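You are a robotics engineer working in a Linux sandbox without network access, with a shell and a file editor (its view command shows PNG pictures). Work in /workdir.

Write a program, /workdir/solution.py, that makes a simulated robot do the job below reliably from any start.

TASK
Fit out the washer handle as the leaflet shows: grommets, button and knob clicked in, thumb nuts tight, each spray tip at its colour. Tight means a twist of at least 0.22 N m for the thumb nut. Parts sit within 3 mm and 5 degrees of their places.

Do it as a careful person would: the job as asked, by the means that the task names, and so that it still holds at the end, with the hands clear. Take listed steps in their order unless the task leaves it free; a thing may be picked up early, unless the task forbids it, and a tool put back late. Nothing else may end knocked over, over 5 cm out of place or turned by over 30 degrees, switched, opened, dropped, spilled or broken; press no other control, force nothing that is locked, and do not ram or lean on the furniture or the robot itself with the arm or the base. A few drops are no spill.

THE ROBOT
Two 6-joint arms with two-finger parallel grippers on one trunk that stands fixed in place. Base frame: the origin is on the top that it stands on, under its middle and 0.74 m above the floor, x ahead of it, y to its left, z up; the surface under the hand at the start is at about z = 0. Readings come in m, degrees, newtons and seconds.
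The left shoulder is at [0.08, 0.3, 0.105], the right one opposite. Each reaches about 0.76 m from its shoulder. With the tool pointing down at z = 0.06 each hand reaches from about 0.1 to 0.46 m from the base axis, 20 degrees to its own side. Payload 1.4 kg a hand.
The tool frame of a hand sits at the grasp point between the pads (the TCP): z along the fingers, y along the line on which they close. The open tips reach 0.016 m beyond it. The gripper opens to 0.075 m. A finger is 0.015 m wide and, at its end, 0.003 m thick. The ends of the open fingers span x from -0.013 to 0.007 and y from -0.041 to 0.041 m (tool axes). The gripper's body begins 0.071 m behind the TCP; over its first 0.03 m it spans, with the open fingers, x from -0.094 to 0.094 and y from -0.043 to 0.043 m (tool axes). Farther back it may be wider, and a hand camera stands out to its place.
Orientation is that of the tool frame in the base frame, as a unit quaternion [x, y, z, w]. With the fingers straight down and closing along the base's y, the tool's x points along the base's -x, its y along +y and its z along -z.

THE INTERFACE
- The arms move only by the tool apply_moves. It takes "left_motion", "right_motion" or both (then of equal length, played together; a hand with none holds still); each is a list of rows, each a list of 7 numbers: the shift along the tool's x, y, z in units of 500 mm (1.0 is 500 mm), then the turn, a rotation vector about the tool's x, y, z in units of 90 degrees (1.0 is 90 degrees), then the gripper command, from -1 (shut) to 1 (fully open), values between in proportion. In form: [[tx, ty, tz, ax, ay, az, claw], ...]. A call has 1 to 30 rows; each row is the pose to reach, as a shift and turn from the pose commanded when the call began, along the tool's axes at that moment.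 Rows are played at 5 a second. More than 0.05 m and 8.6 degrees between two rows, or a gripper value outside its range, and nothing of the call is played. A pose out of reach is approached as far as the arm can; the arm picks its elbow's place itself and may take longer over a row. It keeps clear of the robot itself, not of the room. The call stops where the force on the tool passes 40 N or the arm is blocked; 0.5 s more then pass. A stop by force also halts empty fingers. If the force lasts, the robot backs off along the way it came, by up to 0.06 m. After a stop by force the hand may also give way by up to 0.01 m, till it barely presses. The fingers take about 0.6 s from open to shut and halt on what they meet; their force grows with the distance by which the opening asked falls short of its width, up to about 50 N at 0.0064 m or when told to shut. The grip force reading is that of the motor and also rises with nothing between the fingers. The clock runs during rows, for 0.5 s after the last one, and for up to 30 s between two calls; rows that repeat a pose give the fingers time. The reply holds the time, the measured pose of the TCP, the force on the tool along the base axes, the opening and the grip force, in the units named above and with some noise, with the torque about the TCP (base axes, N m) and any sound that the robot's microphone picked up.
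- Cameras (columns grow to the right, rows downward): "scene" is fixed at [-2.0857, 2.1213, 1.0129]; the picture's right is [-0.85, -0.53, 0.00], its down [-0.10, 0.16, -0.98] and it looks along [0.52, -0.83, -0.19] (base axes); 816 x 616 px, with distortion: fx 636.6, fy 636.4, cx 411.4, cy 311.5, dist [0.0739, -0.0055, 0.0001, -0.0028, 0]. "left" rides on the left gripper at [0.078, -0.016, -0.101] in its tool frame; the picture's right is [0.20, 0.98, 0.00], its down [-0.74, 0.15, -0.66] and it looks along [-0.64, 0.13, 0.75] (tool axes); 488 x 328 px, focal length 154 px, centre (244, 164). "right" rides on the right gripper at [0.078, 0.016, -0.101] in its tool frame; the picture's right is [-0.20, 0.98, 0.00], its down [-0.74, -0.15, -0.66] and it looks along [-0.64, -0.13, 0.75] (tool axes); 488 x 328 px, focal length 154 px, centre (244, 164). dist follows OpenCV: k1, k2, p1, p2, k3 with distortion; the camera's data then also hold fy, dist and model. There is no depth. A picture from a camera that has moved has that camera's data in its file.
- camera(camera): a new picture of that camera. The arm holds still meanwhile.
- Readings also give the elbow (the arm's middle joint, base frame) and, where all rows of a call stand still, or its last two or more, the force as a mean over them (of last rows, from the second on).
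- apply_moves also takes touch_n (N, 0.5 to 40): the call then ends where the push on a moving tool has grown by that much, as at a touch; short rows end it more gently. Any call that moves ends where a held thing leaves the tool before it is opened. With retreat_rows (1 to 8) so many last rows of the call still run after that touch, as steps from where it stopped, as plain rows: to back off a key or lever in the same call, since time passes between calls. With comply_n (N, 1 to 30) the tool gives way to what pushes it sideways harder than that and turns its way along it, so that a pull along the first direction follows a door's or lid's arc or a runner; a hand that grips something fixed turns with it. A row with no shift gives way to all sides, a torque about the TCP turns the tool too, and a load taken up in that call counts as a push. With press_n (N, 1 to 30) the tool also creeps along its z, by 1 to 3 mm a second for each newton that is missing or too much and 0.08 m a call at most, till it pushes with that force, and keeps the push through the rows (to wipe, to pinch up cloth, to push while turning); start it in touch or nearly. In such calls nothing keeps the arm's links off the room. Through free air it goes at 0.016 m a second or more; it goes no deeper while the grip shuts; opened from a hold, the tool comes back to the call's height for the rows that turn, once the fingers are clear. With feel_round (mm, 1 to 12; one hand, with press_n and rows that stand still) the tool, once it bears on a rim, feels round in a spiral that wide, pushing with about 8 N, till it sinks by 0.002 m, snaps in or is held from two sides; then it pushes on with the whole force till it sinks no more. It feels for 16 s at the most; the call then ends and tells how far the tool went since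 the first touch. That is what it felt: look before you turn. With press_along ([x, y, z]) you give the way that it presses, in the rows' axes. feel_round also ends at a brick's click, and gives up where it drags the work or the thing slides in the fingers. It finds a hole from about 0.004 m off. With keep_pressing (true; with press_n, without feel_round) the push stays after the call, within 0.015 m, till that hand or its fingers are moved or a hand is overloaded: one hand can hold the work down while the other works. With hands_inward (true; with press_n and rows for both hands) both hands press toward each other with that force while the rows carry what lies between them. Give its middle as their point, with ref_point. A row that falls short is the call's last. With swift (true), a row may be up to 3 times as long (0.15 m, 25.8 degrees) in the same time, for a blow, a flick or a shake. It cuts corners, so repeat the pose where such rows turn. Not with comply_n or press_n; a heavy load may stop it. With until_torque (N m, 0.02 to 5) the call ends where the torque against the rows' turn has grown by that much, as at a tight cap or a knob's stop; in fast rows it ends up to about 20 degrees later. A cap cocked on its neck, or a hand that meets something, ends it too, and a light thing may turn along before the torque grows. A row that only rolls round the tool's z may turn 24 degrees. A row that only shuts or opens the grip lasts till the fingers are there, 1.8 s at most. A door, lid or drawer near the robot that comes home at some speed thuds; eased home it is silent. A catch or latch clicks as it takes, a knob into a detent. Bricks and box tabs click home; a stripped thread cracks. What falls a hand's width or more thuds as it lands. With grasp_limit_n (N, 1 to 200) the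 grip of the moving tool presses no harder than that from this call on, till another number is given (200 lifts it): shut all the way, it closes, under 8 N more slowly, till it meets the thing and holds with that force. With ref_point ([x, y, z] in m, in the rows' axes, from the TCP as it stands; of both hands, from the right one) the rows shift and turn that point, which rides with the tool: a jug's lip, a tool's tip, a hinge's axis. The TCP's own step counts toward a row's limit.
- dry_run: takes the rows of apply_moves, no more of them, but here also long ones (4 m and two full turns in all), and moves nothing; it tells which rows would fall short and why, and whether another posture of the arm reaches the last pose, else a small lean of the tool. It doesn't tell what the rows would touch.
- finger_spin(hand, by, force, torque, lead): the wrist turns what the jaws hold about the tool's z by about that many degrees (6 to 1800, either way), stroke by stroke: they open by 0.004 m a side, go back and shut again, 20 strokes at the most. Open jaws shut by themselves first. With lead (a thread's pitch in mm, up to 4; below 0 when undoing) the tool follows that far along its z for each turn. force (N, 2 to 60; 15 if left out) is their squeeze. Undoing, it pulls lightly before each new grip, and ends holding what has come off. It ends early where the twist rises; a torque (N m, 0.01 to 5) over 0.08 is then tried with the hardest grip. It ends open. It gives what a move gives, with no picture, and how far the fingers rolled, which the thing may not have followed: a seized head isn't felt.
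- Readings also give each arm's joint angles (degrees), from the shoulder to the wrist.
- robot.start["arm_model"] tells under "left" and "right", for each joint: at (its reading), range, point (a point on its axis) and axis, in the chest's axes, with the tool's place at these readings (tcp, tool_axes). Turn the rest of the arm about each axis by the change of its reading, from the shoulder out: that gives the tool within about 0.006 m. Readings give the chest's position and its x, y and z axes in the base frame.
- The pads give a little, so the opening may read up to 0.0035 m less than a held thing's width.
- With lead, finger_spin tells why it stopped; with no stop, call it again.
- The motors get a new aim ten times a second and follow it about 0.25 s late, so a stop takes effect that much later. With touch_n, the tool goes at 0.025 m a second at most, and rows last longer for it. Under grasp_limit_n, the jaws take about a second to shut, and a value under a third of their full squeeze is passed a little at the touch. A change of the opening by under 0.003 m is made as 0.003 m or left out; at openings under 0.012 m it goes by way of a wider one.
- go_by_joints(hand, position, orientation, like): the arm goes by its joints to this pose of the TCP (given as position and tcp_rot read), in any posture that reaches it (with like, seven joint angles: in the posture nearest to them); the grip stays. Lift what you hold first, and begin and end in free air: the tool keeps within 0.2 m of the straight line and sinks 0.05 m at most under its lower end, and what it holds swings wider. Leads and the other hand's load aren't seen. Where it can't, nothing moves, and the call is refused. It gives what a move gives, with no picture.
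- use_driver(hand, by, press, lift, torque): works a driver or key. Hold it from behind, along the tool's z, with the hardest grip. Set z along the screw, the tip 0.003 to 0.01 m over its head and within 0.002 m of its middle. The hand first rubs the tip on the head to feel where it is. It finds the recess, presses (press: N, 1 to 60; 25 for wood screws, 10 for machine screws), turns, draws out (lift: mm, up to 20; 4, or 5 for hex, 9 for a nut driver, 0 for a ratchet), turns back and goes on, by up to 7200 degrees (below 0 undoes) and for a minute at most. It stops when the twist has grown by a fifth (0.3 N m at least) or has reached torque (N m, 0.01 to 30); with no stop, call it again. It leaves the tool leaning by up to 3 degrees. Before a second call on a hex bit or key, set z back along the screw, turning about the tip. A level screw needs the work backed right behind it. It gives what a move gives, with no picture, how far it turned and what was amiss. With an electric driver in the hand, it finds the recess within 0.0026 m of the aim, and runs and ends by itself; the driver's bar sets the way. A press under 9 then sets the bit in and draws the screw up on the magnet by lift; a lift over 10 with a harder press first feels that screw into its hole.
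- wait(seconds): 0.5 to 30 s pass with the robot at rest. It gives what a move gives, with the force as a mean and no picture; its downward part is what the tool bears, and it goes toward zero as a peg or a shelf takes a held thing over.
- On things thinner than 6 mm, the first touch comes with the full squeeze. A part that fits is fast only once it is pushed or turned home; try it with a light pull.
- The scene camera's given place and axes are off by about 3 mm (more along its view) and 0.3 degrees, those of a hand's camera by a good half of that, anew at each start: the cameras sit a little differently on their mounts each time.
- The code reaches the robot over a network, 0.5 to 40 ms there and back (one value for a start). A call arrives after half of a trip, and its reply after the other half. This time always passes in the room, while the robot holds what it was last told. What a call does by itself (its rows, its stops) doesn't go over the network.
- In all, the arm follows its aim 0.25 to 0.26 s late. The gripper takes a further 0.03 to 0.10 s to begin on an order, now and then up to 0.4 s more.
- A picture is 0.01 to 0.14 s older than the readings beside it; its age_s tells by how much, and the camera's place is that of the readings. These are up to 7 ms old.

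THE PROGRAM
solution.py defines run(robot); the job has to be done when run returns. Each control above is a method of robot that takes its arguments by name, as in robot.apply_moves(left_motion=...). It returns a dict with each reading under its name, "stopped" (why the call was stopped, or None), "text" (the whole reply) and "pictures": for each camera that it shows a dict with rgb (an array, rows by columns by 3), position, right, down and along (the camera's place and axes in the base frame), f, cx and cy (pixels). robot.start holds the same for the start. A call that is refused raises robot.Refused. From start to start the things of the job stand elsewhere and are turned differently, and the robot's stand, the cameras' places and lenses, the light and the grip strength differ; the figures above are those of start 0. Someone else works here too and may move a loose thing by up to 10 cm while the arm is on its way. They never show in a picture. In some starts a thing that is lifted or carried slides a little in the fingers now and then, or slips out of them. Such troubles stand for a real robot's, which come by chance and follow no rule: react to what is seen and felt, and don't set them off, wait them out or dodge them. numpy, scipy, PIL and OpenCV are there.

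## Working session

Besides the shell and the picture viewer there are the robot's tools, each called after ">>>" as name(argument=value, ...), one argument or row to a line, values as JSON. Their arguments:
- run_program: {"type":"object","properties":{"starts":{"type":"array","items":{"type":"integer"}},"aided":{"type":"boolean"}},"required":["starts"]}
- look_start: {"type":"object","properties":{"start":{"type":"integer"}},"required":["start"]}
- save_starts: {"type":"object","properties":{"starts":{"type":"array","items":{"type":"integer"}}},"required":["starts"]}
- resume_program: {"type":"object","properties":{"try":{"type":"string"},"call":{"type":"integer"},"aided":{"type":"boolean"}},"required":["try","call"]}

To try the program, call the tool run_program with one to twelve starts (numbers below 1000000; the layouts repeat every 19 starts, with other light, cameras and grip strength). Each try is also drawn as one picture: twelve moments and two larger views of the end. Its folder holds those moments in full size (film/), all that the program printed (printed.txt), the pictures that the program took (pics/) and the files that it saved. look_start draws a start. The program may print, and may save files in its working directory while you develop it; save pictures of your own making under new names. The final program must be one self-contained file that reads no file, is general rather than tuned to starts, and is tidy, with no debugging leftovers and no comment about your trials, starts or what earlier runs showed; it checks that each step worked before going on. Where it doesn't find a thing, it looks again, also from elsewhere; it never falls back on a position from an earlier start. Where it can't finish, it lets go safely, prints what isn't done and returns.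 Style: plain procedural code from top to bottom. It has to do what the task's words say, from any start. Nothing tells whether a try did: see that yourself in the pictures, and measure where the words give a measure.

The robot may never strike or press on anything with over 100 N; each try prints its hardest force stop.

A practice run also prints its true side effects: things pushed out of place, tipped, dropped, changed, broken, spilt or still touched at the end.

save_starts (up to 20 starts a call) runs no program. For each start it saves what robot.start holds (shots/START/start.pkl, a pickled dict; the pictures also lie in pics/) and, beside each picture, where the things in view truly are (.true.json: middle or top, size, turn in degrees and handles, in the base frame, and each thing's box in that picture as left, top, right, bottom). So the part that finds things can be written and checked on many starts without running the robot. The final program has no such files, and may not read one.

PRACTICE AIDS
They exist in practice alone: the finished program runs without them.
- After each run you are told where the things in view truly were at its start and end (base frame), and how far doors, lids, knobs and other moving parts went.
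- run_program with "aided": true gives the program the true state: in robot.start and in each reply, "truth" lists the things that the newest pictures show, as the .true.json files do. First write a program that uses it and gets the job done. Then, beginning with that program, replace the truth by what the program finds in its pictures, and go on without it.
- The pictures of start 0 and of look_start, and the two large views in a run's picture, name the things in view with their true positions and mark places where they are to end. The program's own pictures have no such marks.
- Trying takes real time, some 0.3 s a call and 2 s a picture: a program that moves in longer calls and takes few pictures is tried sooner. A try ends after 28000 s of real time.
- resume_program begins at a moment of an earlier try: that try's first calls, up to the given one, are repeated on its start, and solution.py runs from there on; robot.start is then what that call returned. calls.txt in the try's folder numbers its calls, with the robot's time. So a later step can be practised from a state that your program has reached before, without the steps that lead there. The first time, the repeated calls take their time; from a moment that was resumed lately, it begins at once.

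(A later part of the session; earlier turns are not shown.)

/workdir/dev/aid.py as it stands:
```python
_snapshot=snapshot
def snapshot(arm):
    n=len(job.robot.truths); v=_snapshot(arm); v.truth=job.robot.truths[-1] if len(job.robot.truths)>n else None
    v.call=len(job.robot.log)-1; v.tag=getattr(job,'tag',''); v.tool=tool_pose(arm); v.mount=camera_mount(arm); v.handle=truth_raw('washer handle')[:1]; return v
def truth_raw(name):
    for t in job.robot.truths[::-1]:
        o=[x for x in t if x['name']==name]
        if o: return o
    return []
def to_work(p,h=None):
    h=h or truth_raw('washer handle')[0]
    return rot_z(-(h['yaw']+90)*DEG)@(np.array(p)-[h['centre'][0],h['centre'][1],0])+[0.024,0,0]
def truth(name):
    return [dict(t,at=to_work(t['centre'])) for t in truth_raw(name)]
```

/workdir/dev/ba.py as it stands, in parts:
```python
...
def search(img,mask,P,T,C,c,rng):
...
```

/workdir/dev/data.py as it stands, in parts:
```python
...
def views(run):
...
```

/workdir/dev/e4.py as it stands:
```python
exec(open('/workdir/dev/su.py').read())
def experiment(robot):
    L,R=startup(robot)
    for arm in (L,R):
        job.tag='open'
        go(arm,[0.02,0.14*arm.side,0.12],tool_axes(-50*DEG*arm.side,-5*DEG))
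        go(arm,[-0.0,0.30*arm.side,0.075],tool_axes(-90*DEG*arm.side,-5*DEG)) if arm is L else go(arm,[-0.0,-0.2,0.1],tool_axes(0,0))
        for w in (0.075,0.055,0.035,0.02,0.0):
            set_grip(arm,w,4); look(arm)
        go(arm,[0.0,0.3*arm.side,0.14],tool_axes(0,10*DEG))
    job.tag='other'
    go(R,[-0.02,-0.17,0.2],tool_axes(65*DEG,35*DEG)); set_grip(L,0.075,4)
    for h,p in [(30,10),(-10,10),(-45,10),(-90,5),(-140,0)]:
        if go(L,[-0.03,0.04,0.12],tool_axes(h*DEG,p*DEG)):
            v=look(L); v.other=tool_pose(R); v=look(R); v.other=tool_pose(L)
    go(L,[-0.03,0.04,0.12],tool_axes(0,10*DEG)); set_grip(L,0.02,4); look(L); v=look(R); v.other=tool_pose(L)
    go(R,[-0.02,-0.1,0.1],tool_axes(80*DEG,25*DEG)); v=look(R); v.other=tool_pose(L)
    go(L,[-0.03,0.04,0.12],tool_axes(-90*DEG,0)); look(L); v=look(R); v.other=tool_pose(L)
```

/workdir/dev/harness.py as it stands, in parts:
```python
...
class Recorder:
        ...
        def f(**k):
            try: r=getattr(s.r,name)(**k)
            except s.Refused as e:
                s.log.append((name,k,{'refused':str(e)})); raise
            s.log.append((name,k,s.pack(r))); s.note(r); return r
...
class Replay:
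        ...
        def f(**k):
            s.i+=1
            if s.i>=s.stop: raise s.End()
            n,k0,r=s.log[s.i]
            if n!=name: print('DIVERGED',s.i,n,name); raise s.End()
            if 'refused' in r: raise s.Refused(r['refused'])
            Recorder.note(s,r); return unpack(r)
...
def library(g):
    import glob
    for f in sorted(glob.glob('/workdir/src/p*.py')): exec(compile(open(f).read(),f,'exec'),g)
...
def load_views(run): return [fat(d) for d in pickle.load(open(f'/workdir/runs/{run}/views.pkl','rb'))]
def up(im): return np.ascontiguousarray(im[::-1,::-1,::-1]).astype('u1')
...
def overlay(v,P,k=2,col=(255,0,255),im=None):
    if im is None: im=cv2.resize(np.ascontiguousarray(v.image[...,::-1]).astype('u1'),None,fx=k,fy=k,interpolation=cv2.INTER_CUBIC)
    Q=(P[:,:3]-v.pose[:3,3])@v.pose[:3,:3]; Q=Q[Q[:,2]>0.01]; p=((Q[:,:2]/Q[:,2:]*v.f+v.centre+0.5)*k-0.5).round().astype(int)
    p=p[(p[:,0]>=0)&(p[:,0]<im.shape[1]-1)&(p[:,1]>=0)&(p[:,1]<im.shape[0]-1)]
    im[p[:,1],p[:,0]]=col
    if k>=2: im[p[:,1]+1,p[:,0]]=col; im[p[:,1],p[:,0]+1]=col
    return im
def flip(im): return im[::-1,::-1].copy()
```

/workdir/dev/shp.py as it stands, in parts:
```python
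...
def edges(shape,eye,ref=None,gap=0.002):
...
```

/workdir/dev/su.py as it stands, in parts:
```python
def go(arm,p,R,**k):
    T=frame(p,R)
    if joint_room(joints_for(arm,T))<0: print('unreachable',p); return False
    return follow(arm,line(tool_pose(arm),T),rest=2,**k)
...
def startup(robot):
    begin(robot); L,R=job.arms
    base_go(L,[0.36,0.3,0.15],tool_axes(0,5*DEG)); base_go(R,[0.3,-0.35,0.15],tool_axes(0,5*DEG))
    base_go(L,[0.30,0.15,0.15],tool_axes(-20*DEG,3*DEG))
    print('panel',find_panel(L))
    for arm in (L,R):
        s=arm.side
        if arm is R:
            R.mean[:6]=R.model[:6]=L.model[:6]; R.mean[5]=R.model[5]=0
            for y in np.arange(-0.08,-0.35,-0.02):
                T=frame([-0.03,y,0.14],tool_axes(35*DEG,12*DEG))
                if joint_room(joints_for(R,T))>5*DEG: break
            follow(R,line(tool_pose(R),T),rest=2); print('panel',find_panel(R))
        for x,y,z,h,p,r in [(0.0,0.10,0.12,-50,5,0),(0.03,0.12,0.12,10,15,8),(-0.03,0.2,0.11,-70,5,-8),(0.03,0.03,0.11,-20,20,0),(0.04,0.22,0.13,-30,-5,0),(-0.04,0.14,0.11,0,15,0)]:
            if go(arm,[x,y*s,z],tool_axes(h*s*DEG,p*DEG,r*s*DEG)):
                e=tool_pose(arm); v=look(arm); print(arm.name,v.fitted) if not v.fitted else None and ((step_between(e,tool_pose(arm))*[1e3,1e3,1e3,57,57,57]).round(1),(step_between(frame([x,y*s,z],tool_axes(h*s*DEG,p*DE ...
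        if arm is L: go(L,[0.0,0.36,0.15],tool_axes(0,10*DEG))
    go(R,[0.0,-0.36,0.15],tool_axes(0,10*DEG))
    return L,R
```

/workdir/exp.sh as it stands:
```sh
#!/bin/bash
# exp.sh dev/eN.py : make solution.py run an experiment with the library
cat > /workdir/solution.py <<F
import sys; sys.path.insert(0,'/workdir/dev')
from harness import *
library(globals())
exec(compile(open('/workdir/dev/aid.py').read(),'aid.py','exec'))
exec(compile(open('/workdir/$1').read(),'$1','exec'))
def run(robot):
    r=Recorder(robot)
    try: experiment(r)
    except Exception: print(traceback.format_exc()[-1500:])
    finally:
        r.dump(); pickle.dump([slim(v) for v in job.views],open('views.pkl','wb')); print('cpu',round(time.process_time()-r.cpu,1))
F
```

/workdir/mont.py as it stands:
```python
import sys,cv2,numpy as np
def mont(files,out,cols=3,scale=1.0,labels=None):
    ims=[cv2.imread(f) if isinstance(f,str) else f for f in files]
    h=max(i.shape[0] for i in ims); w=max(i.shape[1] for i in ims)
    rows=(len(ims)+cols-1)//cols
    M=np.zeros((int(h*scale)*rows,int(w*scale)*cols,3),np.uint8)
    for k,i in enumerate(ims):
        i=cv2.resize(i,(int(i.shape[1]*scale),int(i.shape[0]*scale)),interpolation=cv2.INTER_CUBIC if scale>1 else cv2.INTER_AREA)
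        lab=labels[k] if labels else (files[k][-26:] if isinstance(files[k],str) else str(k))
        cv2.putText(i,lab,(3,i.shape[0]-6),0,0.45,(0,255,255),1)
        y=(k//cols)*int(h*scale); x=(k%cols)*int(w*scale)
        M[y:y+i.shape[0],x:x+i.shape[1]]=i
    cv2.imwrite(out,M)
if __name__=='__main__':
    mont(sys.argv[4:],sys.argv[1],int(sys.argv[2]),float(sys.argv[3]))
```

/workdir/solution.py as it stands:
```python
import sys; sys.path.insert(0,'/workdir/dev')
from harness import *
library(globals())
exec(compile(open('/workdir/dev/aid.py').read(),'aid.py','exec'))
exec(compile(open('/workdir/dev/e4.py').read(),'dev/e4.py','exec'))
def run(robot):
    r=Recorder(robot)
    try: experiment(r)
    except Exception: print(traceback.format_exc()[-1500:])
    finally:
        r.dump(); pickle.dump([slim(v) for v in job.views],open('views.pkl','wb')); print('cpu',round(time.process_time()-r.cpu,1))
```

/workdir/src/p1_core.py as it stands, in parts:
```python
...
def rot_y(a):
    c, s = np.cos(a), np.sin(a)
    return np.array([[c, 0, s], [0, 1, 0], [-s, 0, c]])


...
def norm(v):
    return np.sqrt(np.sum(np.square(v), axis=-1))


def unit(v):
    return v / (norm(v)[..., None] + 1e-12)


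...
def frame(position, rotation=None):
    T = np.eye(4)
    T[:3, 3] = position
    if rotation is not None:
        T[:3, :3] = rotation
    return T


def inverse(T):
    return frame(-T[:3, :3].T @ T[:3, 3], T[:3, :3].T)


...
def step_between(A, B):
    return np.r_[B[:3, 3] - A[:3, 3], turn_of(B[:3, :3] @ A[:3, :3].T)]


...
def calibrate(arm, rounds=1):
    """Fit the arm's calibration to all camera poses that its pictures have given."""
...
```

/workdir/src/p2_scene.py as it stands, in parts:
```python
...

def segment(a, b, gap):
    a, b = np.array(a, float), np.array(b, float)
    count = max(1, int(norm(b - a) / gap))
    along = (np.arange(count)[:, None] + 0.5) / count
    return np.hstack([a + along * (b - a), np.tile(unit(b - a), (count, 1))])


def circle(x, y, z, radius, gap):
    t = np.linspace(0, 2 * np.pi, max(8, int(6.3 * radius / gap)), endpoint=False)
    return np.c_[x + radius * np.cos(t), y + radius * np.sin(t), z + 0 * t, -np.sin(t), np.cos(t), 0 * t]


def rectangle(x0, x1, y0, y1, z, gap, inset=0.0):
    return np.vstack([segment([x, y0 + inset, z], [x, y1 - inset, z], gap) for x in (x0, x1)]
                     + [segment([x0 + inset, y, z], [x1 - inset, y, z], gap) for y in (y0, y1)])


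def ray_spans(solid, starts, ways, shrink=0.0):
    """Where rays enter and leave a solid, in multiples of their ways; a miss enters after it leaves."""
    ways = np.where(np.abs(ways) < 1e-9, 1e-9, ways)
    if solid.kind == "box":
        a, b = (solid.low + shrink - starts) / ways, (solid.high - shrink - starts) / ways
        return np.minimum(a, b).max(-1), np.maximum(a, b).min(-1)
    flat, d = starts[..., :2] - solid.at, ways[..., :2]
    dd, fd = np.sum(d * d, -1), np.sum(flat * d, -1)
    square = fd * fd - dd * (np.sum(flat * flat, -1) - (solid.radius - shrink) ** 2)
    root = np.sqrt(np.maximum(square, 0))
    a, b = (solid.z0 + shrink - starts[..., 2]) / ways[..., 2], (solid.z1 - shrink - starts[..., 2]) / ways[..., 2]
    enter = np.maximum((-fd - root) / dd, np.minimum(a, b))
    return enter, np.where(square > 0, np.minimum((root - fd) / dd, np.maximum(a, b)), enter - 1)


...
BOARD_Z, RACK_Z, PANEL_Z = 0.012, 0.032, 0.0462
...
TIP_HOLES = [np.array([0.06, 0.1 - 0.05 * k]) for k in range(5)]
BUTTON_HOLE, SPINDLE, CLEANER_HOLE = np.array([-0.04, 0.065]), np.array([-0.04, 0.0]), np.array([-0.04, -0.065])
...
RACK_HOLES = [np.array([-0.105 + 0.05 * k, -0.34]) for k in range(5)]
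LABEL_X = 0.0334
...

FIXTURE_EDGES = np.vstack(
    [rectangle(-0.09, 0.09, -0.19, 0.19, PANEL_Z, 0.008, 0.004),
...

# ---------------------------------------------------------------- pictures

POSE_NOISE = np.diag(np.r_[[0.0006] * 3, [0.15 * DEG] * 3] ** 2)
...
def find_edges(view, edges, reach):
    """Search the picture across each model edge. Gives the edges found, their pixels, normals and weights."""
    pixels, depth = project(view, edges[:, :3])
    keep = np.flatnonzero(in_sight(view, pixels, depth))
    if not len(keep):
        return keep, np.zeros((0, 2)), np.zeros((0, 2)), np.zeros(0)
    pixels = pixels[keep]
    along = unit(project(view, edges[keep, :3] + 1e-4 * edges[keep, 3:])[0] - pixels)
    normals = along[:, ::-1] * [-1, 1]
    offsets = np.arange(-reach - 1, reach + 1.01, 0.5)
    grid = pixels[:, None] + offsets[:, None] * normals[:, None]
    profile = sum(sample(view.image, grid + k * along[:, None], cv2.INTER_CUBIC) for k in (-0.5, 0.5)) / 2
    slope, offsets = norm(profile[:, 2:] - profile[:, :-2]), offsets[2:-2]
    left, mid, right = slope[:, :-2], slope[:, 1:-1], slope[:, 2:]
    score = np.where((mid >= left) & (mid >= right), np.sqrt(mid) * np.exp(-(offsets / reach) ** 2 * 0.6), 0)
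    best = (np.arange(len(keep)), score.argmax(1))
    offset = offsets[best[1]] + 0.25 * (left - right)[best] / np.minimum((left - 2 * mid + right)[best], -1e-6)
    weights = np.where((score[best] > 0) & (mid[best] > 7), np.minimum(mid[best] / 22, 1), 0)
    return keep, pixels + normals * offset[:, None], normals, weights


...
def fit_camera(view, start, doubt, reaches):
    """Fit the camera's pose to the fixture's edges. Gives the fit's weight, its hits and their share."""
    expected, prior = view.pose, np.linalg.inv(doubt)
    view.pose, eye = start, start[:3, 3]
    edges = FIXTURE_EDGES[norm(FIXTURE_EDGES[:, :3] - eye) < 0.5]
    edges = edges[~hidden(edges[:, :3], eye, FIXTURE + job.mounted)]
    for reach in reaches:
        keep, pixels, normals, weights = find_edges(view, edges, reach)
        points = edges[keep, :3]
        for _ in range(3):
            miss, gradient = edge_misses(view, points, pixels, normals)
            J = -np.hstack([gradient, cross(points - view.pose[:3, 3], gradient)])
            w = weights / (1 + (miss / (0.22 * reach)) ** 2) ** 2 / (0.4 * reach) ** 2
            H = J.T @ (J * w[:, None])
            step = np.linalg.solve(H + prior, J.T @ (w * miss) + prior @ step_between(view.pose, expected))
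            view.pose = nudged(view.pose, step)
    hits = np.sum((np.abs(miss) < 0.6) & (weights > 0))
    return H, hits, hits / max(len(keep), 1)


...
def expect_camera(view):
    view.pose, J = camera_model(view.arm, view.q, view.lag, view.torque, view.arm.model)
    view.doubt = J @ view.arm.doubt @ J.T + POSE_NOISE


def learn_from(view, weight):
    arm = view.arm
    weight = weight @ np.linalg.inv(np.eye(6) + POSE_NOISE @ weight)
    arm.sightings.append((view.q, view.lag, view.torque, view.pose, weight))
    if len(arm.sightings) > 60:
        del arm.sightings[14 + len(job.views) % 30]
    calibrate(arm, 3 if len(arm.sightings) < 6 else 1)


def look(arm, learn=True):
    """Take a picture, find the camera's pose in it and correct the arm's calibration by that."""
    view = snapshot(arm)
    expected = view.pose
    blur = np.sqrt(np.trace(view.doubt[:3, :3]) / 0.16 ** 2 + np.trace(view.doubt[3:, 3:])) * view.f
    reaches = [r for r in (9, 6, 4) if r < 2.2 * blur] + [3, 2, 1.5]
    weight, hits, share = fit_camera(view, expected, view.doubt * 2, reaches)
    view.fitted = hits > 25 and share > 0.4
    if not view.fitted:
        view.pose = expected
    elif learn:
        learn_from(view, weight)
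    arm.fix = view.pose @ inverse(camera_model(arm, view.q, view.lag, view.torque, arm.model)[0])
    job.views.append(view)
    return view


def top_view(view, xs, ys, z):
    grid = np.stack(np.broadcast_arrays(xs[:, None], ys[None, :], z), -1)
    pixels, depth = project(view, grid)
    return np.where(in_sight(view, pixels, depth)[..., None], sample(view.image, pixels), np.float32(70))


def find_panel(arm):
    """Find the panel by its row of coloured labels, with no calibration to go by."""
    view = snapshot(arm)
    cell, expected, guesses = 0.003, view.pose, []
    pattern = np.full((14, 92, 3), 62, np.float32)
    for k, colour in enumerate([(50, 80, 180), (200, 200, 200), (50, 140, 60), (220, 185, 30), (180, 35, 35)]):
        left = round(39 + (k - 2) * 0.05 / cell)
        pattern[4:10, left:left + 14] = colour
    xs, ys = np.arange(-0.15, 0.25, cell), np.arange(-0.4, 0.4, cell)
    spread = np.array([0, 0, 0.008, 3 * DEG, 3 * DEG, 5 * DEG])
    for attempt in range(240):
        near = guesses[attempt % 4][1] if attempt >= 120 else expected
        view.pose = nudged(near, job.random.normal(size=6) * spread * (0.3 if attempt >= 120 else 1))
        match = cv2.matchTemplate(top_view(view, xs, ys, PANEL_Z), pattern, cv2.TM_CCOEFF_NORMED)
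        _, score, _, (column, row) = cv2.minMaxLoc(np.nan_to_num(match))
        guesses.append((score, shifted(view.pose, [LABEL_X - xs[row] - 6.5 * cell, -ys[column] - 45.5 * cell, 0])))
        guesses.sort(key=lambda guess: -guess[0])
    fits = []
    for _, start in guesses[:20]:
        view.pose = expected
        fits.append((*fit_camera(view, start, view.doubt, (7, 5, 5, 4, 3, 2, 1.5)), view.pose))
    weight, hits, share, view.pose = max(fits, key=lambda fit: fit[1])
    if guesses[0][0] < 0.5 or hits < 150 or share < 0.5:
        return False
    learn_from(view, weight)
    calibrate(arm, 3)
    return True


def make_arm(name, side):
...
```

View /tmp/m.png

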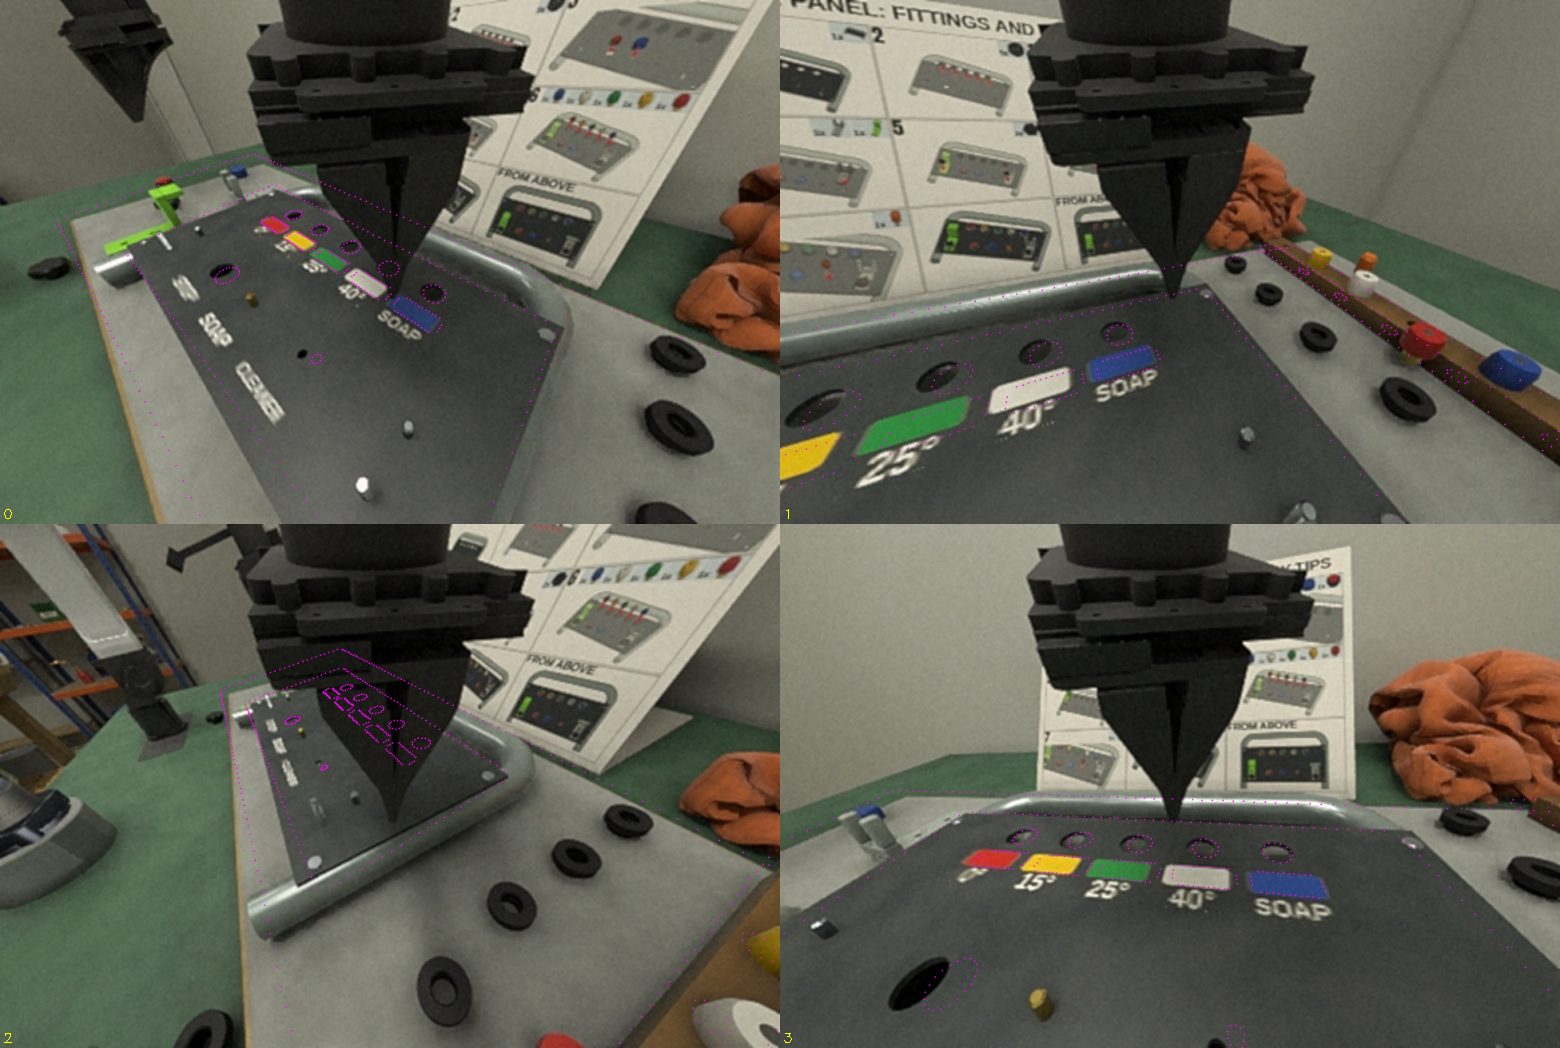

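```bash
cd /workdir; python - <<'E'
s=open('src/p2_scene.py').read()
a=s.index('def segment'); b=s.index('def ray_spans')
s=s[:a]+'''def segment(a, b, gap):
    """Points along an edge, each with the edge's direction."""
    a, b = np.array(a, float), np.array(b, float)
    count = max(1, int(norm(b - a) / gap))
    along = (np.arange(count)[:, None] + 0.5) / count
    return np.hstack([a + along * (b - a), np.tile(unit(b - a), (count, 1))])


def circle(x, y, z, radius, gap):
    t = np.linspace(0, 2 * np.pi, max(8, int(6.3 * radius / gap)), endpoint=False)
    return np.c_[x + radius * np.cos(t), y + radius * np.sin(t), z + 0 * t, -np.sin(t), np.cos(t), 0 * t]


def rectangle(x0, x1, y0, y1, z, gap, inset=0.0):
    corners = np.array([[x0, y0, z], [x1, y0, z], [x1, y1, z], [x0, y1, z], [x0, y0, z]])
    return np.vstack([segment(a + unit(b - a) * inset, b - unit(b - a) * inset, gap)
                      for a, b in zip(corners, corners[1:])])


def with_contrast(edges, contrast=(0, 0, 0)):
    """Add how the colour changes from outside to inside an outline; zeros where that is not known."""
    return np.hstack([edges, np.tile(unit(np.array(contrast, float)), (len(edges), 1))])


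'''+s[b:]
a=s.index('FIXTURE_EDGES ='); b=s.index('# ---------------------------------------------------------------- pictures')
s=s[:a]+'''LABEL_COLOURS = np.array([(180, 35, 35), (220, 185, 30), (50, 140, 60), (200, 200, 200), (50, 80, 180)])
FIXTURE_EDGES = np.vstack(
    [with_contrast(rectangle(-0.09, 0.09, -0.19, 0.19, PANEL_Z, 0.008, 0.004), (-1, -1, -1)),
     with_contrast(circle(*BUTTON_HOLE, PANEL_Z, 0.0102, 0.003)),
     with_contrast(circle(*CLEANER_HOLE, PANEL_Z, 0.0033, 0.002), (-1, -1, -1)),
     with_contrast(rectangle(-0.137, 0.177, -0.427, 0.427, BOARD_Z, 0.012, 0.004), (0.5, 0.6, 1)),
     with_contrast(rectangle(-0.125, 0.165, -0.355, -0.325, RACK_Z, 0.008, 0.002))]
    + [with_contrast(circle(*hole, PANEL_Z, 0.0095, 0.004)) for hole in TIP_HOLES]
    + [with_contrast(circle(*hole, RACK_Z, 0.006, 0.004)) for hole in RACK_HOLES]
    + [with_contrast(rectangle(LABEL_X - 0.0079, LABEL_X + 0.0079, y - 0.0204, y + 0.0204, PANEL_Z + 0.0005,
                               0.003, 0.003), colour - 62) for (_, y), colour in zip(TIP_HOLES, LABEL_COLOURS)])

'''+s[b:]
s=s.replace("edges[keep, 3:])[0]","edges[keep, 3:6])[0]").replace("normals = along[:, ::-1] * [-1, 1]","normals = along[:, ::-1] * [1, -1]")
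s=s.replace("""    slope, offsets = norm(profile[:, 2:] - profile[:, :-2]), offsets[2:-2]
""","""    change, contrast, offsets = profile[:, 2:] - profile[:, :-2], edges[keep, None, 6:9], offsets[2:-2]
    slope = np.where(contrast.any(-1), np.maximum(np.sum(change * contrast, -1), 0), norm(change))
""")
s=s.replace("enumerate([(50, 80, 180), (200, 200, 200), (50, 140, 60), (220, 185, 30), (180, 35, 35)])","enumerate(LABEL_COLOURS[::-1])")
s=s.replace("""    fits = []
    for _, start in guesses[:20]:
        view.pose = expected
""","""    fits, labels = [], frame([LABEL_X, 0, PANEL_Z])
    for k, tilt in enumerate(np.arange(-14, 14.1, 1) * DEG):
        view.pose, start = expected, labels @ frame([0, 0, 0], rot_y(tilt)) @ inverse(labels) @ guesses[k % 3][1]
""").replace("hits < 150 or share < 0.5","hits < 150 or share < 0.55")
s=s.replace("    weight, hits, share, view.pose = max(","    job.dbg = [(f[1], round(f[2], 2)) for f in fits], guesses[0][0]\n    weight, hits, share, view.pose = max(")
open('src/p2_scene.py','w').write(s)
E
cd dev; cat > t1.py <<'E'
from harness import *
library(globals())
V=pickle.load(open('ba2.pkl','rb'))
job.mounted=[]; job.views=[]; job.random=np.random.default_rng(0)
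t0=time.time()
for v in V[::7]:
    arm=make_arm(v['h'],1 if v['h']=='left' else -1); arm.q=v['a']; arm.width=0.075
    class Rb:
        def camera(s,camera): return {'pictures':{camera:dict(rgb=v['rgb'],position=v['c'],right=v['C'][:,0],down=v['C'][:,1],along=v['C'][:,2],f=154.5,cx=244,cy=164)}}
    job.robot=Rb(); ok=find_panel(arm)
    e=step_between(arm.sightings[0][3],frame(v['cp']+[0,0,PANEL_Z],v['Cp']))*[1e3,1e3,1e3,57,57,57] if ok else np.zeros(1)
    print(v['run'],v['h'],ok,round(job.dbg[1],2),max(job.dbg[0])[0],float(max(job.dbg[0])[1]),sum(h>0.93*max(job.dbg[0])[0] for h,_ in job.dbg[0]),e.round(1))
print(time.time()-t0)
E
python t1.py
```

```text
005_start1 left False 0.36 72 0.2 3 [0.]
005_start1 left True 0.71 354 0.81 14 [0.5 0.4 0.4 0.  0.1 0. ]
005_start1 left True 0.54 196 0.69 10 [-0.5  0.  -1.3 -0.1 -0.4  0.2]
005_start1 left True 0.72 291 0.86 16 [ 1.6  0.2 -0.1 -0.1  0.2 -0. ]
005_start1 right True 0.6 168 0.59 10 [ -2.9   1.1 -20.3   1.7  -2.8   0.9]
005_start1 right False 0.63 169 0.39 3 [0.]
005_start1 right True 0.7 306 0.91 12 [-0.1  1.1  0.3 -0.1 -0.  -0.2]
005_start1 right True 0.81 296 0.95 29 [-1.2  0.5  0.3 -0.   0.2  0.2]
005_start0 left False 0.46 98 0.35 10 [0.]
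005_start0 left True 0.77 307 0.93 13 [-0.1  0.4 -0.2 -0.   0.2 -0.1]
005_start0 left True 0.78 310 0.75 27 [ 0.9 -0.2  0.7  0.   0.  -0. ]
005_start0 right False 0.82 125 0.38 8 [0.]
005_start0 right True 0.8 332 0.9 23 [ 1.5 -2.  -1.4  0.3  0.4 -0.1]
005_start0 right True 0.71 210 0.83 19 [-0.5 -1.7  0.7  0.1  0.  -0.2]
005_start0 right True 0.79 326 0.94 29 [-0.1  0.7  0.1 -0.1  0.1 -0.2]
005_start3 left True 0.72 256 0.78 11 [ 0.7 -0.  -0.1  0.   0.2 -0.1]
005_start3 left True 0.76 263 0.72 6 [ 0.2 -0.2 -0.2 -0.   0.1  0. ]
005_start3 left True 0.59 202 0.55 13 [  0.7 -12.9  -5.1   3.   -0.5   1.3]
005_start3 left True 0.78 279 0.69 14 [-0.1  0.1  0.2 -0.1 -0.  -0. ]
005_start3 right False 0.54 56 0.25 2 [0.]
005_start3 right False 0.74 186 0.43 15 [0.]
005_start3 right True 0.76 323 0.89 29 [ 0.9  0.2  0.2 -0.1  0.1 -0.1]
005_start8 left False 0.41 57 0.24 7 [0.]
005_start8 left True 0.68 278 0.75 12 [ 0.2 -0.5  0.6 -0.2  0.1 -0. ]
005_start8 left True 0.75 266 0.9 29 [-0.5  0.2  0.1  0.   0.2  0. ]
005_start8 left True 0.76 334 0.97 14 [ 0.6  0.1 -0.4 -0.   0.2 -0.1]
005_start8 right True 0.74 302 0.96 19 [ 1.3  0.9 -0.6  0.   0.3  0. ]
005_start8 right True 0.85 273 0.81 25 [ 0.9 -1.4  1.1  0.1  0.4  0.1]
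005_start8 right True 0.76 328 0.89 1 [-0.3  0.8  0.   0.   0.2  0.3]
49.72916650772095
```

```bash
cd /workdir; sed -i 's/hits < 150 or share < 0.55/hits < 150 or share < 0.66/; /job.dbg = /d' src/p2_scene.py; sed -i 's/view.fitted = hits > 25 and share > 0.4/view.fitted, view.share = hits > 25 and share > 0.45, share/' src/p2_scene.py
./exp.sh dev/e4.py
```

```text
(no output)
```

>>> run_program(
  starts=[3],
  aided=true,
)

```text
start 3: the program ran to its end; ended at 105 s after 83 calls; force stops 0; side effects: none; picture: runs/009_start3/film.png
truly, at the start (base frame, m): washer handle middle [0.339, -0.01, 0.037], turned -90.0 degrees; spray tip middle [0.296, -0.327, 0.032], turned 86.0 degrees; spray tip middle [0.41, -0.35, 0.033], turned -90.0 degrees; spray tip middle [0.36, -0.35, 0.033], turned -90.0 degrees; hose hook middle [0.253, 0.25, 0.04], turned -90.0 degrees; gun holder middle [0.403, 0.249, 0.038], turned 84.0 degrees; tip cleaner middle [0.383, -0.387, 0.033], turned 9.0 degrees; grommet middle [0.335, -0.27, 0.02], turned -90.0 degrees; grommet middle [0.395, -0.27, 0.02], turned -90.0 degrees; grommet middle [0.455, -0.27, 0.02], turned -90.0 degrees; thumb nut middle [0.15, 0.276, 0.009], turned 175.0 degrees; thumb nut middle [0.29, 0.33, 0.021], turned -90.0 degrees; stop button middle [0.31, 0.418, 0.024], turned -35.0 degrees; soap knob middle [0.425, 0.381, 0.021], turned -4.0 degrees; orange t-shirt middle [0.616, -0.384, 0.046], its own corners (two of the hem, then the upper outer ends) [[0.518, -0.341, 0.002], [0.55, -0.36, 0.001], [0.52, -0.424, 0.03], [0.52, -0.409, 0.004]], the middle of its top edge [0.675, -0.405, 0.079], 12% lying open; handle board middle [0.335, -0.01, 0.016], turned -90.0 degrees
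truly, at the end (base frame, m): washer handle middle [0.339, -0.01, 0.037], turned -90.0 degrees; spray tip middle [0.296, -0.327, 0.032], turned 86.0 degrees; spray tip middle [0.41, -0.35, 0.033], turned -90.0 degrees; hose hook middle [0.253, 0.25, 0.04], turned -90.0 degrees; gun holder middle [0.403, 0.249, 0.038], turned 84.0 degrees; grommet middle [0.335, -0.27, 0.02], turned -90.0 degrees; grommet middle [0.395, -0.27, 0.02], turned -90.0 degrees; thumb nut middle [0.15, 0.276, 0.009], turned 175.0 degrees; thumb nut middle [0.29, 0.33, 0.021], turned -90.0 degrees; stop button middle [0.31, 0.418, 0.024], turned -35.0 degrees; soap knob middle [0.425, 0.381, 0.021], turned -4.0 degrees; handle board middle [0.335, -0.01, 0.016], turned -90.0 degrees; handle panel leaflet middle [0.615, -0.01, 0.133], turned -90.0 degrees; dish middle [0.11, -0.135, -0.179], turned -180.0 degrees; mat middle [0.195, -0.33, -0.205], turned -180.0 degrees; orange t-shirt middle [0.616, -0.384, 0.046], its own corners (two of the hem, then the upper outer ends) [[0.518, -0.341, 0.002], [0.55, -0.36, 0.001], [0.52, -0.424, 0.03], [0.52, -0.409, 0.004]], the middle of its top edge [0.675, -0.405, 0.079], 12% lying open
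panel True
unreachable [0.04, 0.22, 0.13]
panel False
right False
right False
right False
right False
right False
right False
unreachable [0.02, 0.14, 0.12]
cpu 4.3
```

```bash
cd /workdir/dev; cat > t1.py <<'E'
from harness import *
library(globals()); exec(open('aid.py').read()); exec(open('su.py').read())
_fc=fit_camera; F=[]
def fit_camera(view,*a):
    o=_fc(view,*a); F.append((o[1],o[2],view.pose,view)); return o
try: startup(Replay('009_start3',24))
except Replay.End: pass
G=[f for f in F if f[3].arm.name=='right'][:29]
print([(int(f[0]),round(float(f[1]),2)) for f in G])
b=max(G,key=lambda f:f[0]); v=b[3]; v.pose=b[2]
im=overlay(v,FIXTURE_EDGES,3)
k,p,n,w=find_edges(v,FIXTURE_EDGES,1.5)
for x,ww in zip(p,w): cv2.circle(im,tuple(((x+0.5)*3).astype(int).tolist()),2,(0,255,0) if ww>0 else (0,0,255),1)
cv2.imwrite('/tmp/m.png',flip(im)[300:])
E
python t1.py
```

```text
panel True
unreachable [0.04, 0.22, 0.13]
panel False
right False
right False
[(154, 0.35), (126, 0.28), (154, 0.36), (152, 0.35), (140, 0.31), (186, 0.45), (173, 0.41), (154, 0.36), (170, 0.41), (186, 0.45), (172, 0.41), (177, 0.42), (184, 0.44), (183, 0.44), (183, 0.44), (184, 0.44), (182, 0.43), (185, 0.44), (185, 0.44), (185, 0.44), (196, 0.48), (176, 0.41), (183, 0.43), (197, 0.48), (179, 0.44), (178, 0.42), (199, 0.49), (198, 0.49), (170, 0.41)]
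```

View /tmp/m.png

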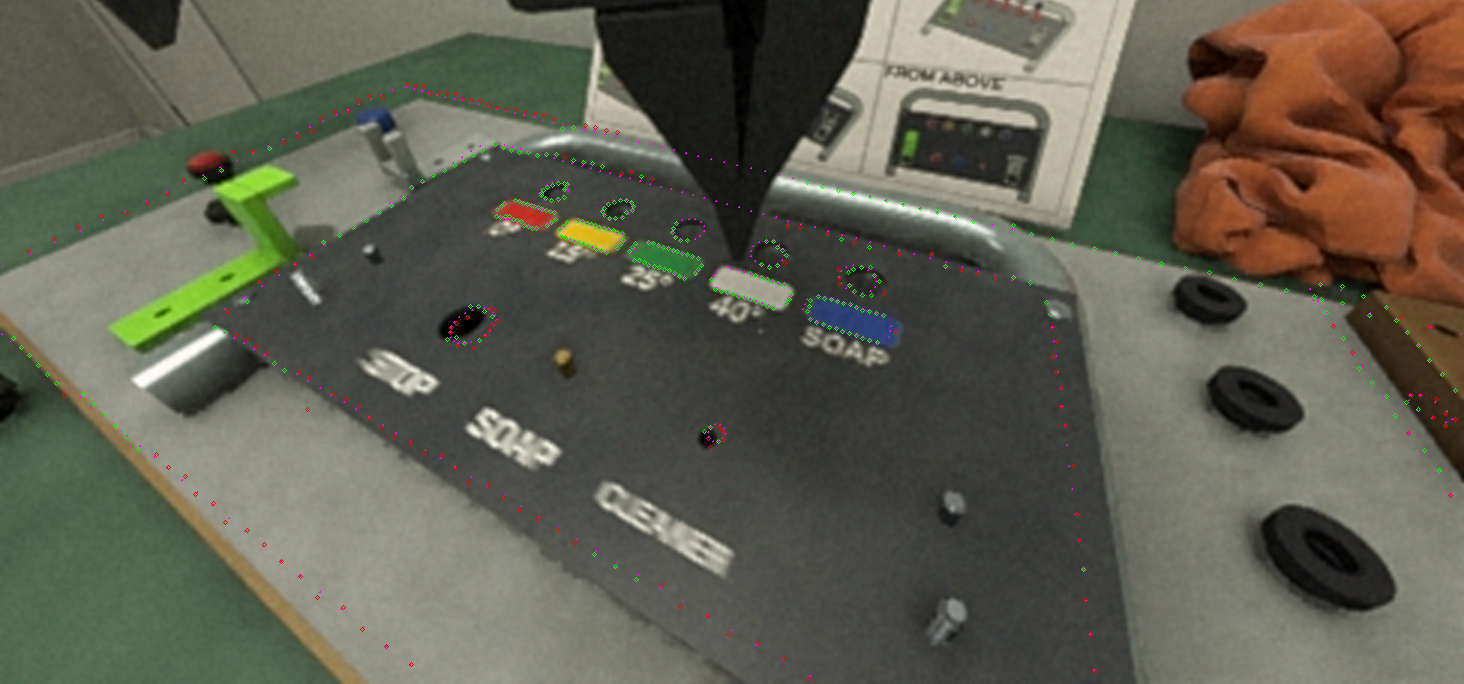

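```bash
cd /workdir; python - <<'E'
s=open('src/p2_scene.py').read()
s=s.replace("""        keep, pixels, normals, weights = find_edges(view, edges, reach)
        points = edges[keep, :3]
""","""        keep, pixels, normals, weights = find_edges(view, edges, reach)
        points = edges[keep, :3]
        if reach > 6:
            on_label = np.abs(points[:, 2] - PANEL_Z - 0.0005) < 1e-4
            weights = weights * edges[keep, 6:].any(1) * np.where(on_label, 0.3, 1)
""")
s=s.replace("w = weights / (1 + (miss / (0.22 * reach)) ** 2) ** 2 / (0.4 * reach) ** 2","w = weights / (1 + (miss / (0.22 * reach)) ** 2) ** (2 if reach < 6 else 1) / (0.4 * min(reach, 6)) ** 2")
s=s.replace("(7, 5, 5, 4, 3, 2, 1.5)","(20, 15, 10, 7, 5, 4, 3, 2, 1.5)[k % 2:]").replace("np.arange(-14, 14.1, 1) * DEG","np.arange(-9, 9.1, 1.5) * DEG")
s=s.replace("reaches = [r for r in (9, 6, 4) if r < 2.2 * blur]","reaches = [r for r in (14, 9, 6, 4) if r < 2.2 * blur]")
open('src/p2_scene.py','w').write(s)
E
cd dev; cat > t2.py <<'E'
from harness import *
library(globals())
_fc=fit_camera; F=[]
def fit_camera(view,*a):
    o=_fc(view,*a); F.append((int(o[1]),round(float(o[2]),2))); return o
V=pickle.load(open('ba2.pkl','rb'))
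job.mounted=[]; job.views=[]; job.random=np.random.default_rng(0)
t0=time.time()
for v in V[::7]:
    arm=make_arm(v['h'],1 if v['h']=='left' else -1); arm.q=v['a']; arm.width=0.075; F.clear()
    class Rb:
        def camera(s,camera): return {'pictures':{camera:dict(rgb=v['rgb'],position=v['c'],right=v['C'][:,0],down=v['C'][:,1],along=v['C'][:,2],f=154.5,cx=244,cy=164)}}
    job.robot=Rb(); ok=find_panel(arm)
    e=step_between(arm.sightings[0][3],frame(v['cp']+[0,0,PANEL_Z],v['Cp']))*[1e3,1e3,1e3,57,57,57] if ok else np.zeros(1)
    print(int(ok),max(F),sum(h>0.93*max(F)[0] for h,_ in F),abs(e).max().round(1),end=' | ')
print(time.time()-t0)
E
python t2.py; python t1.py
```

```text
0 (60, 0.17) 1 0.0 | 1 (353, 0.8) 13 0.5 | 0 (182, 0.64) 6 0.0 | 1 (288, 0.86) 8 1.5 | 1 (242, 0.89) 12 0.9 | 1 (270, 0.67) 1 2.8 | 1 (291, 0.86) 13 0.6 | 1 (296, 0.95) 13 1.2 | 0 (99, 0.36) 7 0.0 | 1 (280, 0.86) 13 3.1 | 1 (308, 0.74) 12 5.9 | 1 (210, 0.67) 4 7.6 | 1 (332, 0.9) 13 2.0 | 1 (210, 0.83) 13 1.6 | 1 (316, 0.92) 13 0.5 | 1 (250, 0.76) 1 0.6 | 1 (263, 0.72) 6 0.3 | 1 (301, 0.89) 12 0.2 | 1 (272, 0.68) 13 1.1 | 0 (53, 0.26) 9 0.0 | 0 (156, 0.38) 2 0.0 | 1 (323, 0.89) 13 0.9 | 0 (63, 0.24) 3 0.0 | 1 (278, 0.75) 2 0.6 | 1 (265, 0.9) 13 0.5 | 1 (334, 0.97) 6 0.6 | 1 (302, 0.96) 10 1.3 | 1 (269, 0.8) 12 4.6 | 1 (337, 0.93) 10 1.0 | 44.82475304603577
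panel True
unreachable [0.04, 0.22, 0.13]
panel True
[(256, 0.68), (178, 0.44), (254, 0.67), (258, 0.68), (255, 0.68), (252, 0.67), (251, 0.67), (258, 0.68), (256, 0.68), (260, 0.69), (255, 0.67), (254, 0.67), (254, 0.67), (291, 0.86), (286, 0.84)]
```

```bash
cd /workdir/dev; sed -i 's/\[:29\]/[:13]/' t1.py; python t1.py | tail -1
```

```text
[(256, 0.68), (178, 0.44), (254, 0.67), (258, 0.68), (255, 0.68), (252, 0.67), (251, 0.67), (258, 0.68), (256, 0.68), (260, 0.69), (255, 0.67), (254, 0.67), (254, 0.67)]
```

View /tmp/m.png

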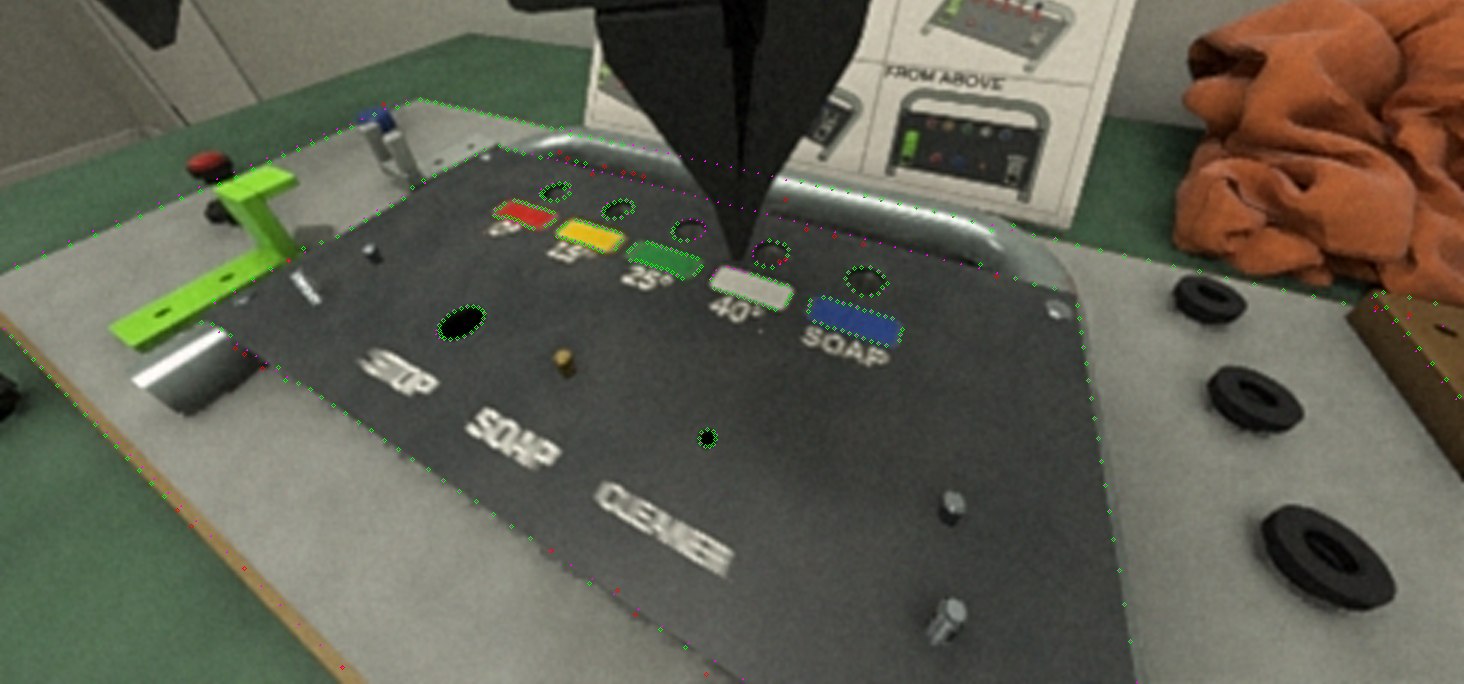

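```bash
cd /workdir; python - <<'E'
s=open('src/p2_scene.py').read()
s=s.replace("hits < 150 or share < 0.66","hits < 150 or share < 0.6")
s=s.replace('''def top_view(''','''def recalibrate(arm):
    """Fit all of the arm's pictures again, now that its calibration tells well where to search."""
    sightings = []
    for view in [view for view in job.views if view.arm is arm]:
        expect_camera(view)
        expected = view.pose
        weight, hits, view.share = fit_camera(view, expected, view.doubt * 4, (4, 3, 2, 1.5))
        view.fitted = hits > 25 and view.share > 0.45
        if view.fitted:
            sightings.append(sighting(view, weight))
        else:
            view.pose = expected
    arm.sightings, arm.fix = sightings or arm.sightings, np.eye(4)
    calibrate(arm)
    calibrate(arm)


def top_view(''')
s=s.replace('''def learn_from(view, weight):
    arm = view.arm
    weight = weight @ np.linalg.inv(np.eye(6) + POSE_NOISE @ weight)
    arm.sightings.append((view.q, view.lag, view.torque, view.pose, weight))
''','''def sighting(view, weight):
    return view.q, view.lag, view.torque, view.pose, weight @ np.linalg.inv(np.eye(6) + POSE_NOISE @ weight)


def learn_from(view, weight):
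    arm = view.arm
    arm.sightings.append(sighting(view, weight))
''')
s=s.replace('''    learn_from(view, weight)
    calibrate(arm, 3)
    return True''','''    view.fitted, view.share = True, share
    job.views.append(view)
    learn_from(view, weight)
    calibrate(arm, 3)
    return True''')
open('src/p2_scene.py','w').write(s)
s=open('dev/su.py').read()
s=s.replace("        if arm is L: go(","        recalibrate(arm)\n        if arm is L: go(").replace("(0.04,0.22,0.13,-30,-5,0)","(0.0,0.22,0.11,-30,-3,0)")
open('dev/su.py','w').write(s)
E
sed -i 's/go(arm,\[0.02,0.14\*arm.side,0.12\],tool_axes(-50\*DEG\*arm.side,-5\*DEG))/pass/' dev/e4.py; ./exp.sh dev/e4.py
```

```text
(no output)
```

>>> run_program(
  starts=[3],
  aided=true,
)

```text
start 3: the program ran to its end; ended at 104 s after 84 calls; force stops 0; side effects: none; picture: runs/010_start3/film.png
truly, at the start (base frame, m): washer handle middle [0.339, -0.01, 0.037], turned -90.0 degrees; spray tip middle [0.296, -0.327, 0.032], turned 86.0 degrees; spray tip middle [0.41, -0.35, 0.033], turned -90.0 degrees; spray tip middle [0.36, -0.35, 0.033], turned -90.0 degrees; hose hook middle [0.253, 0.25, 0.04], turned -90.0 degrees; gun holder middle [0.403, 0.249, 0.038], turned 84.0 degrees; tip cleaner middle [0.383, -0.387, 0.033], turned 9.0 degrees; grommet middle [0.335, -0.27, 0.02], turned -90.0 degrees; grommet middle [0.395, -0.27, 0.02], turned -90.0 degrees; grommet middle [0.455, -0.27, 0.02], turned -90.0 degrees; thumb nut middle [0.15, 0.276, 0.009], turned 175.0 degrees; thumb nut middle [0.29, 0.33, 0.021], turned -90.0 degrees; stop button middle [0.31, 0.418, 0.024], turned -35.0 degrees; soap knob middle [0.425, 0.381, 0.021], turned -4.0 degrees; orange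 t-shirt middle [0.616, -0.384, 0.046], its own corners (two of the hem, then the upper outer ends) [[0.518, -0.341, 0.002], [0.55, -0.36, 0.001], [0.52, -0.424, 0.03], [0.52, -0.409, 0.004]], the middle of its top edge [0.675, -0.405, 0.079], 12% lying open; handle board middle [0.335, -0.01, 0.016], turned -90.0 degrees
truly, at the end (base frame, m): washer handle middle [0.339, -0.01, 0.037], turned -90.0 degrees; spray tip middle [0.296, -0.327, 0.032], turned 86.0 degrees; spray tip middle [0.36, -0.35, 0.033], turned -90.0 degrees; hose hook middle [0.253, 0.25, 0.04], turned -90.0 degrees; gun holder middle [0.403, 0.249, 0.038], turned 84.0 degrees; grommet middle [0.335, -0.27, 0.02], turned -90.0 degrees; grommet middle [0.395, -0.27, 0.02], turned -90.0 degrees; thumb nut middle [0.15, 0.276, 0.009], turned 175.0 degrees; thumb nut middle [0.29, 0.33, 0.021], turned -90.0 degrees; stop button middle [0.31, 0.418, 0.024], turned -35.0 degrees; soap knob middle [0.425, 0.381, 0.021], turned -4.0 degrees; handle board middle [0.335, -0.01, 0.016], turned -90.0 degrees; handle panel leaflet middle [0.615, -0.01, 0.133], turned -90.0 degrees; dish middle [0.11, -0.135, -0.179], turned -180.0 degrees; mat middle [0.195, -0.33, -0.205], turned -180.0 degrees; folded orange t-shirt middle [0.193, -0.421, -0.17], turned -179.0 degrees
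panel True
panel True
cpu 4.0
```

```bash
cd /workdir/dev; cat > t1.py <<'E'
from harness import *
library(globals())
V=load_views('010_start3'); print([(i,v.name[0],v.tag,round(float(v.share),2)) for i,v in enumerate(V)])
O=[v for v in V if v.tag=='other' and v.name=='right']
mont([up(v.image) for v in O],'/tmp/m.png',3,1.1)
E
python t1.py
```

```text
[(0, 'l', '', 0.93), (1, 'l', '', 0.86), (2, 'l', '', 0.9), (3, 'l', '', 0.74), (4, 'l', '', 0.78), (5, 'l', '', 0.85), (6, 'l', '', 0.79), (7, 'r', '', 0.75), (8, 'r', '', 0.91), (9, 'r', '', 0.83), (10, 'r', '', 0.59), (11, 'r', '', 0.83), (12, 'r', '', 0.86), (13, 'r', '', 0.75), (14, 'l', 'open', 0.71), (15, 'l', 'open', 1.0), (16, 'l', 'open', 0.97), (17, 'l', 'open', 1.0), (18, 'l', 'open', 0.89), (19, 'r', 'open', 0.87), (20, 'r', 'open', 0.87), (21, 'r', 'open', 0.85), (22, 'r', 'open', 0.85), (23, 'r', 'open', 0.87), (24, 'l', 'other', 0.77), (25, 'r', 'other', 0.87), (26, 'l', 'other', 0.75), (27, 'r', 'other', 0.87), (28, 'l', 'other', 0.78), (29, 'r', 'other', 0.85), (30, 'l', 'other', 0.9), (31, 'r', 'other', 0.87), (32, 'l', 'other', 0.9), (33, 'r', 'other', 0.88), (34, 'l', 'other', 0.74), (35, 'r', 'other', 0.86), (36, 'r', 'other', 0.76), (37, 'l', 'other', 0.66), (38, 'r', 'other', 0.72)]
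```

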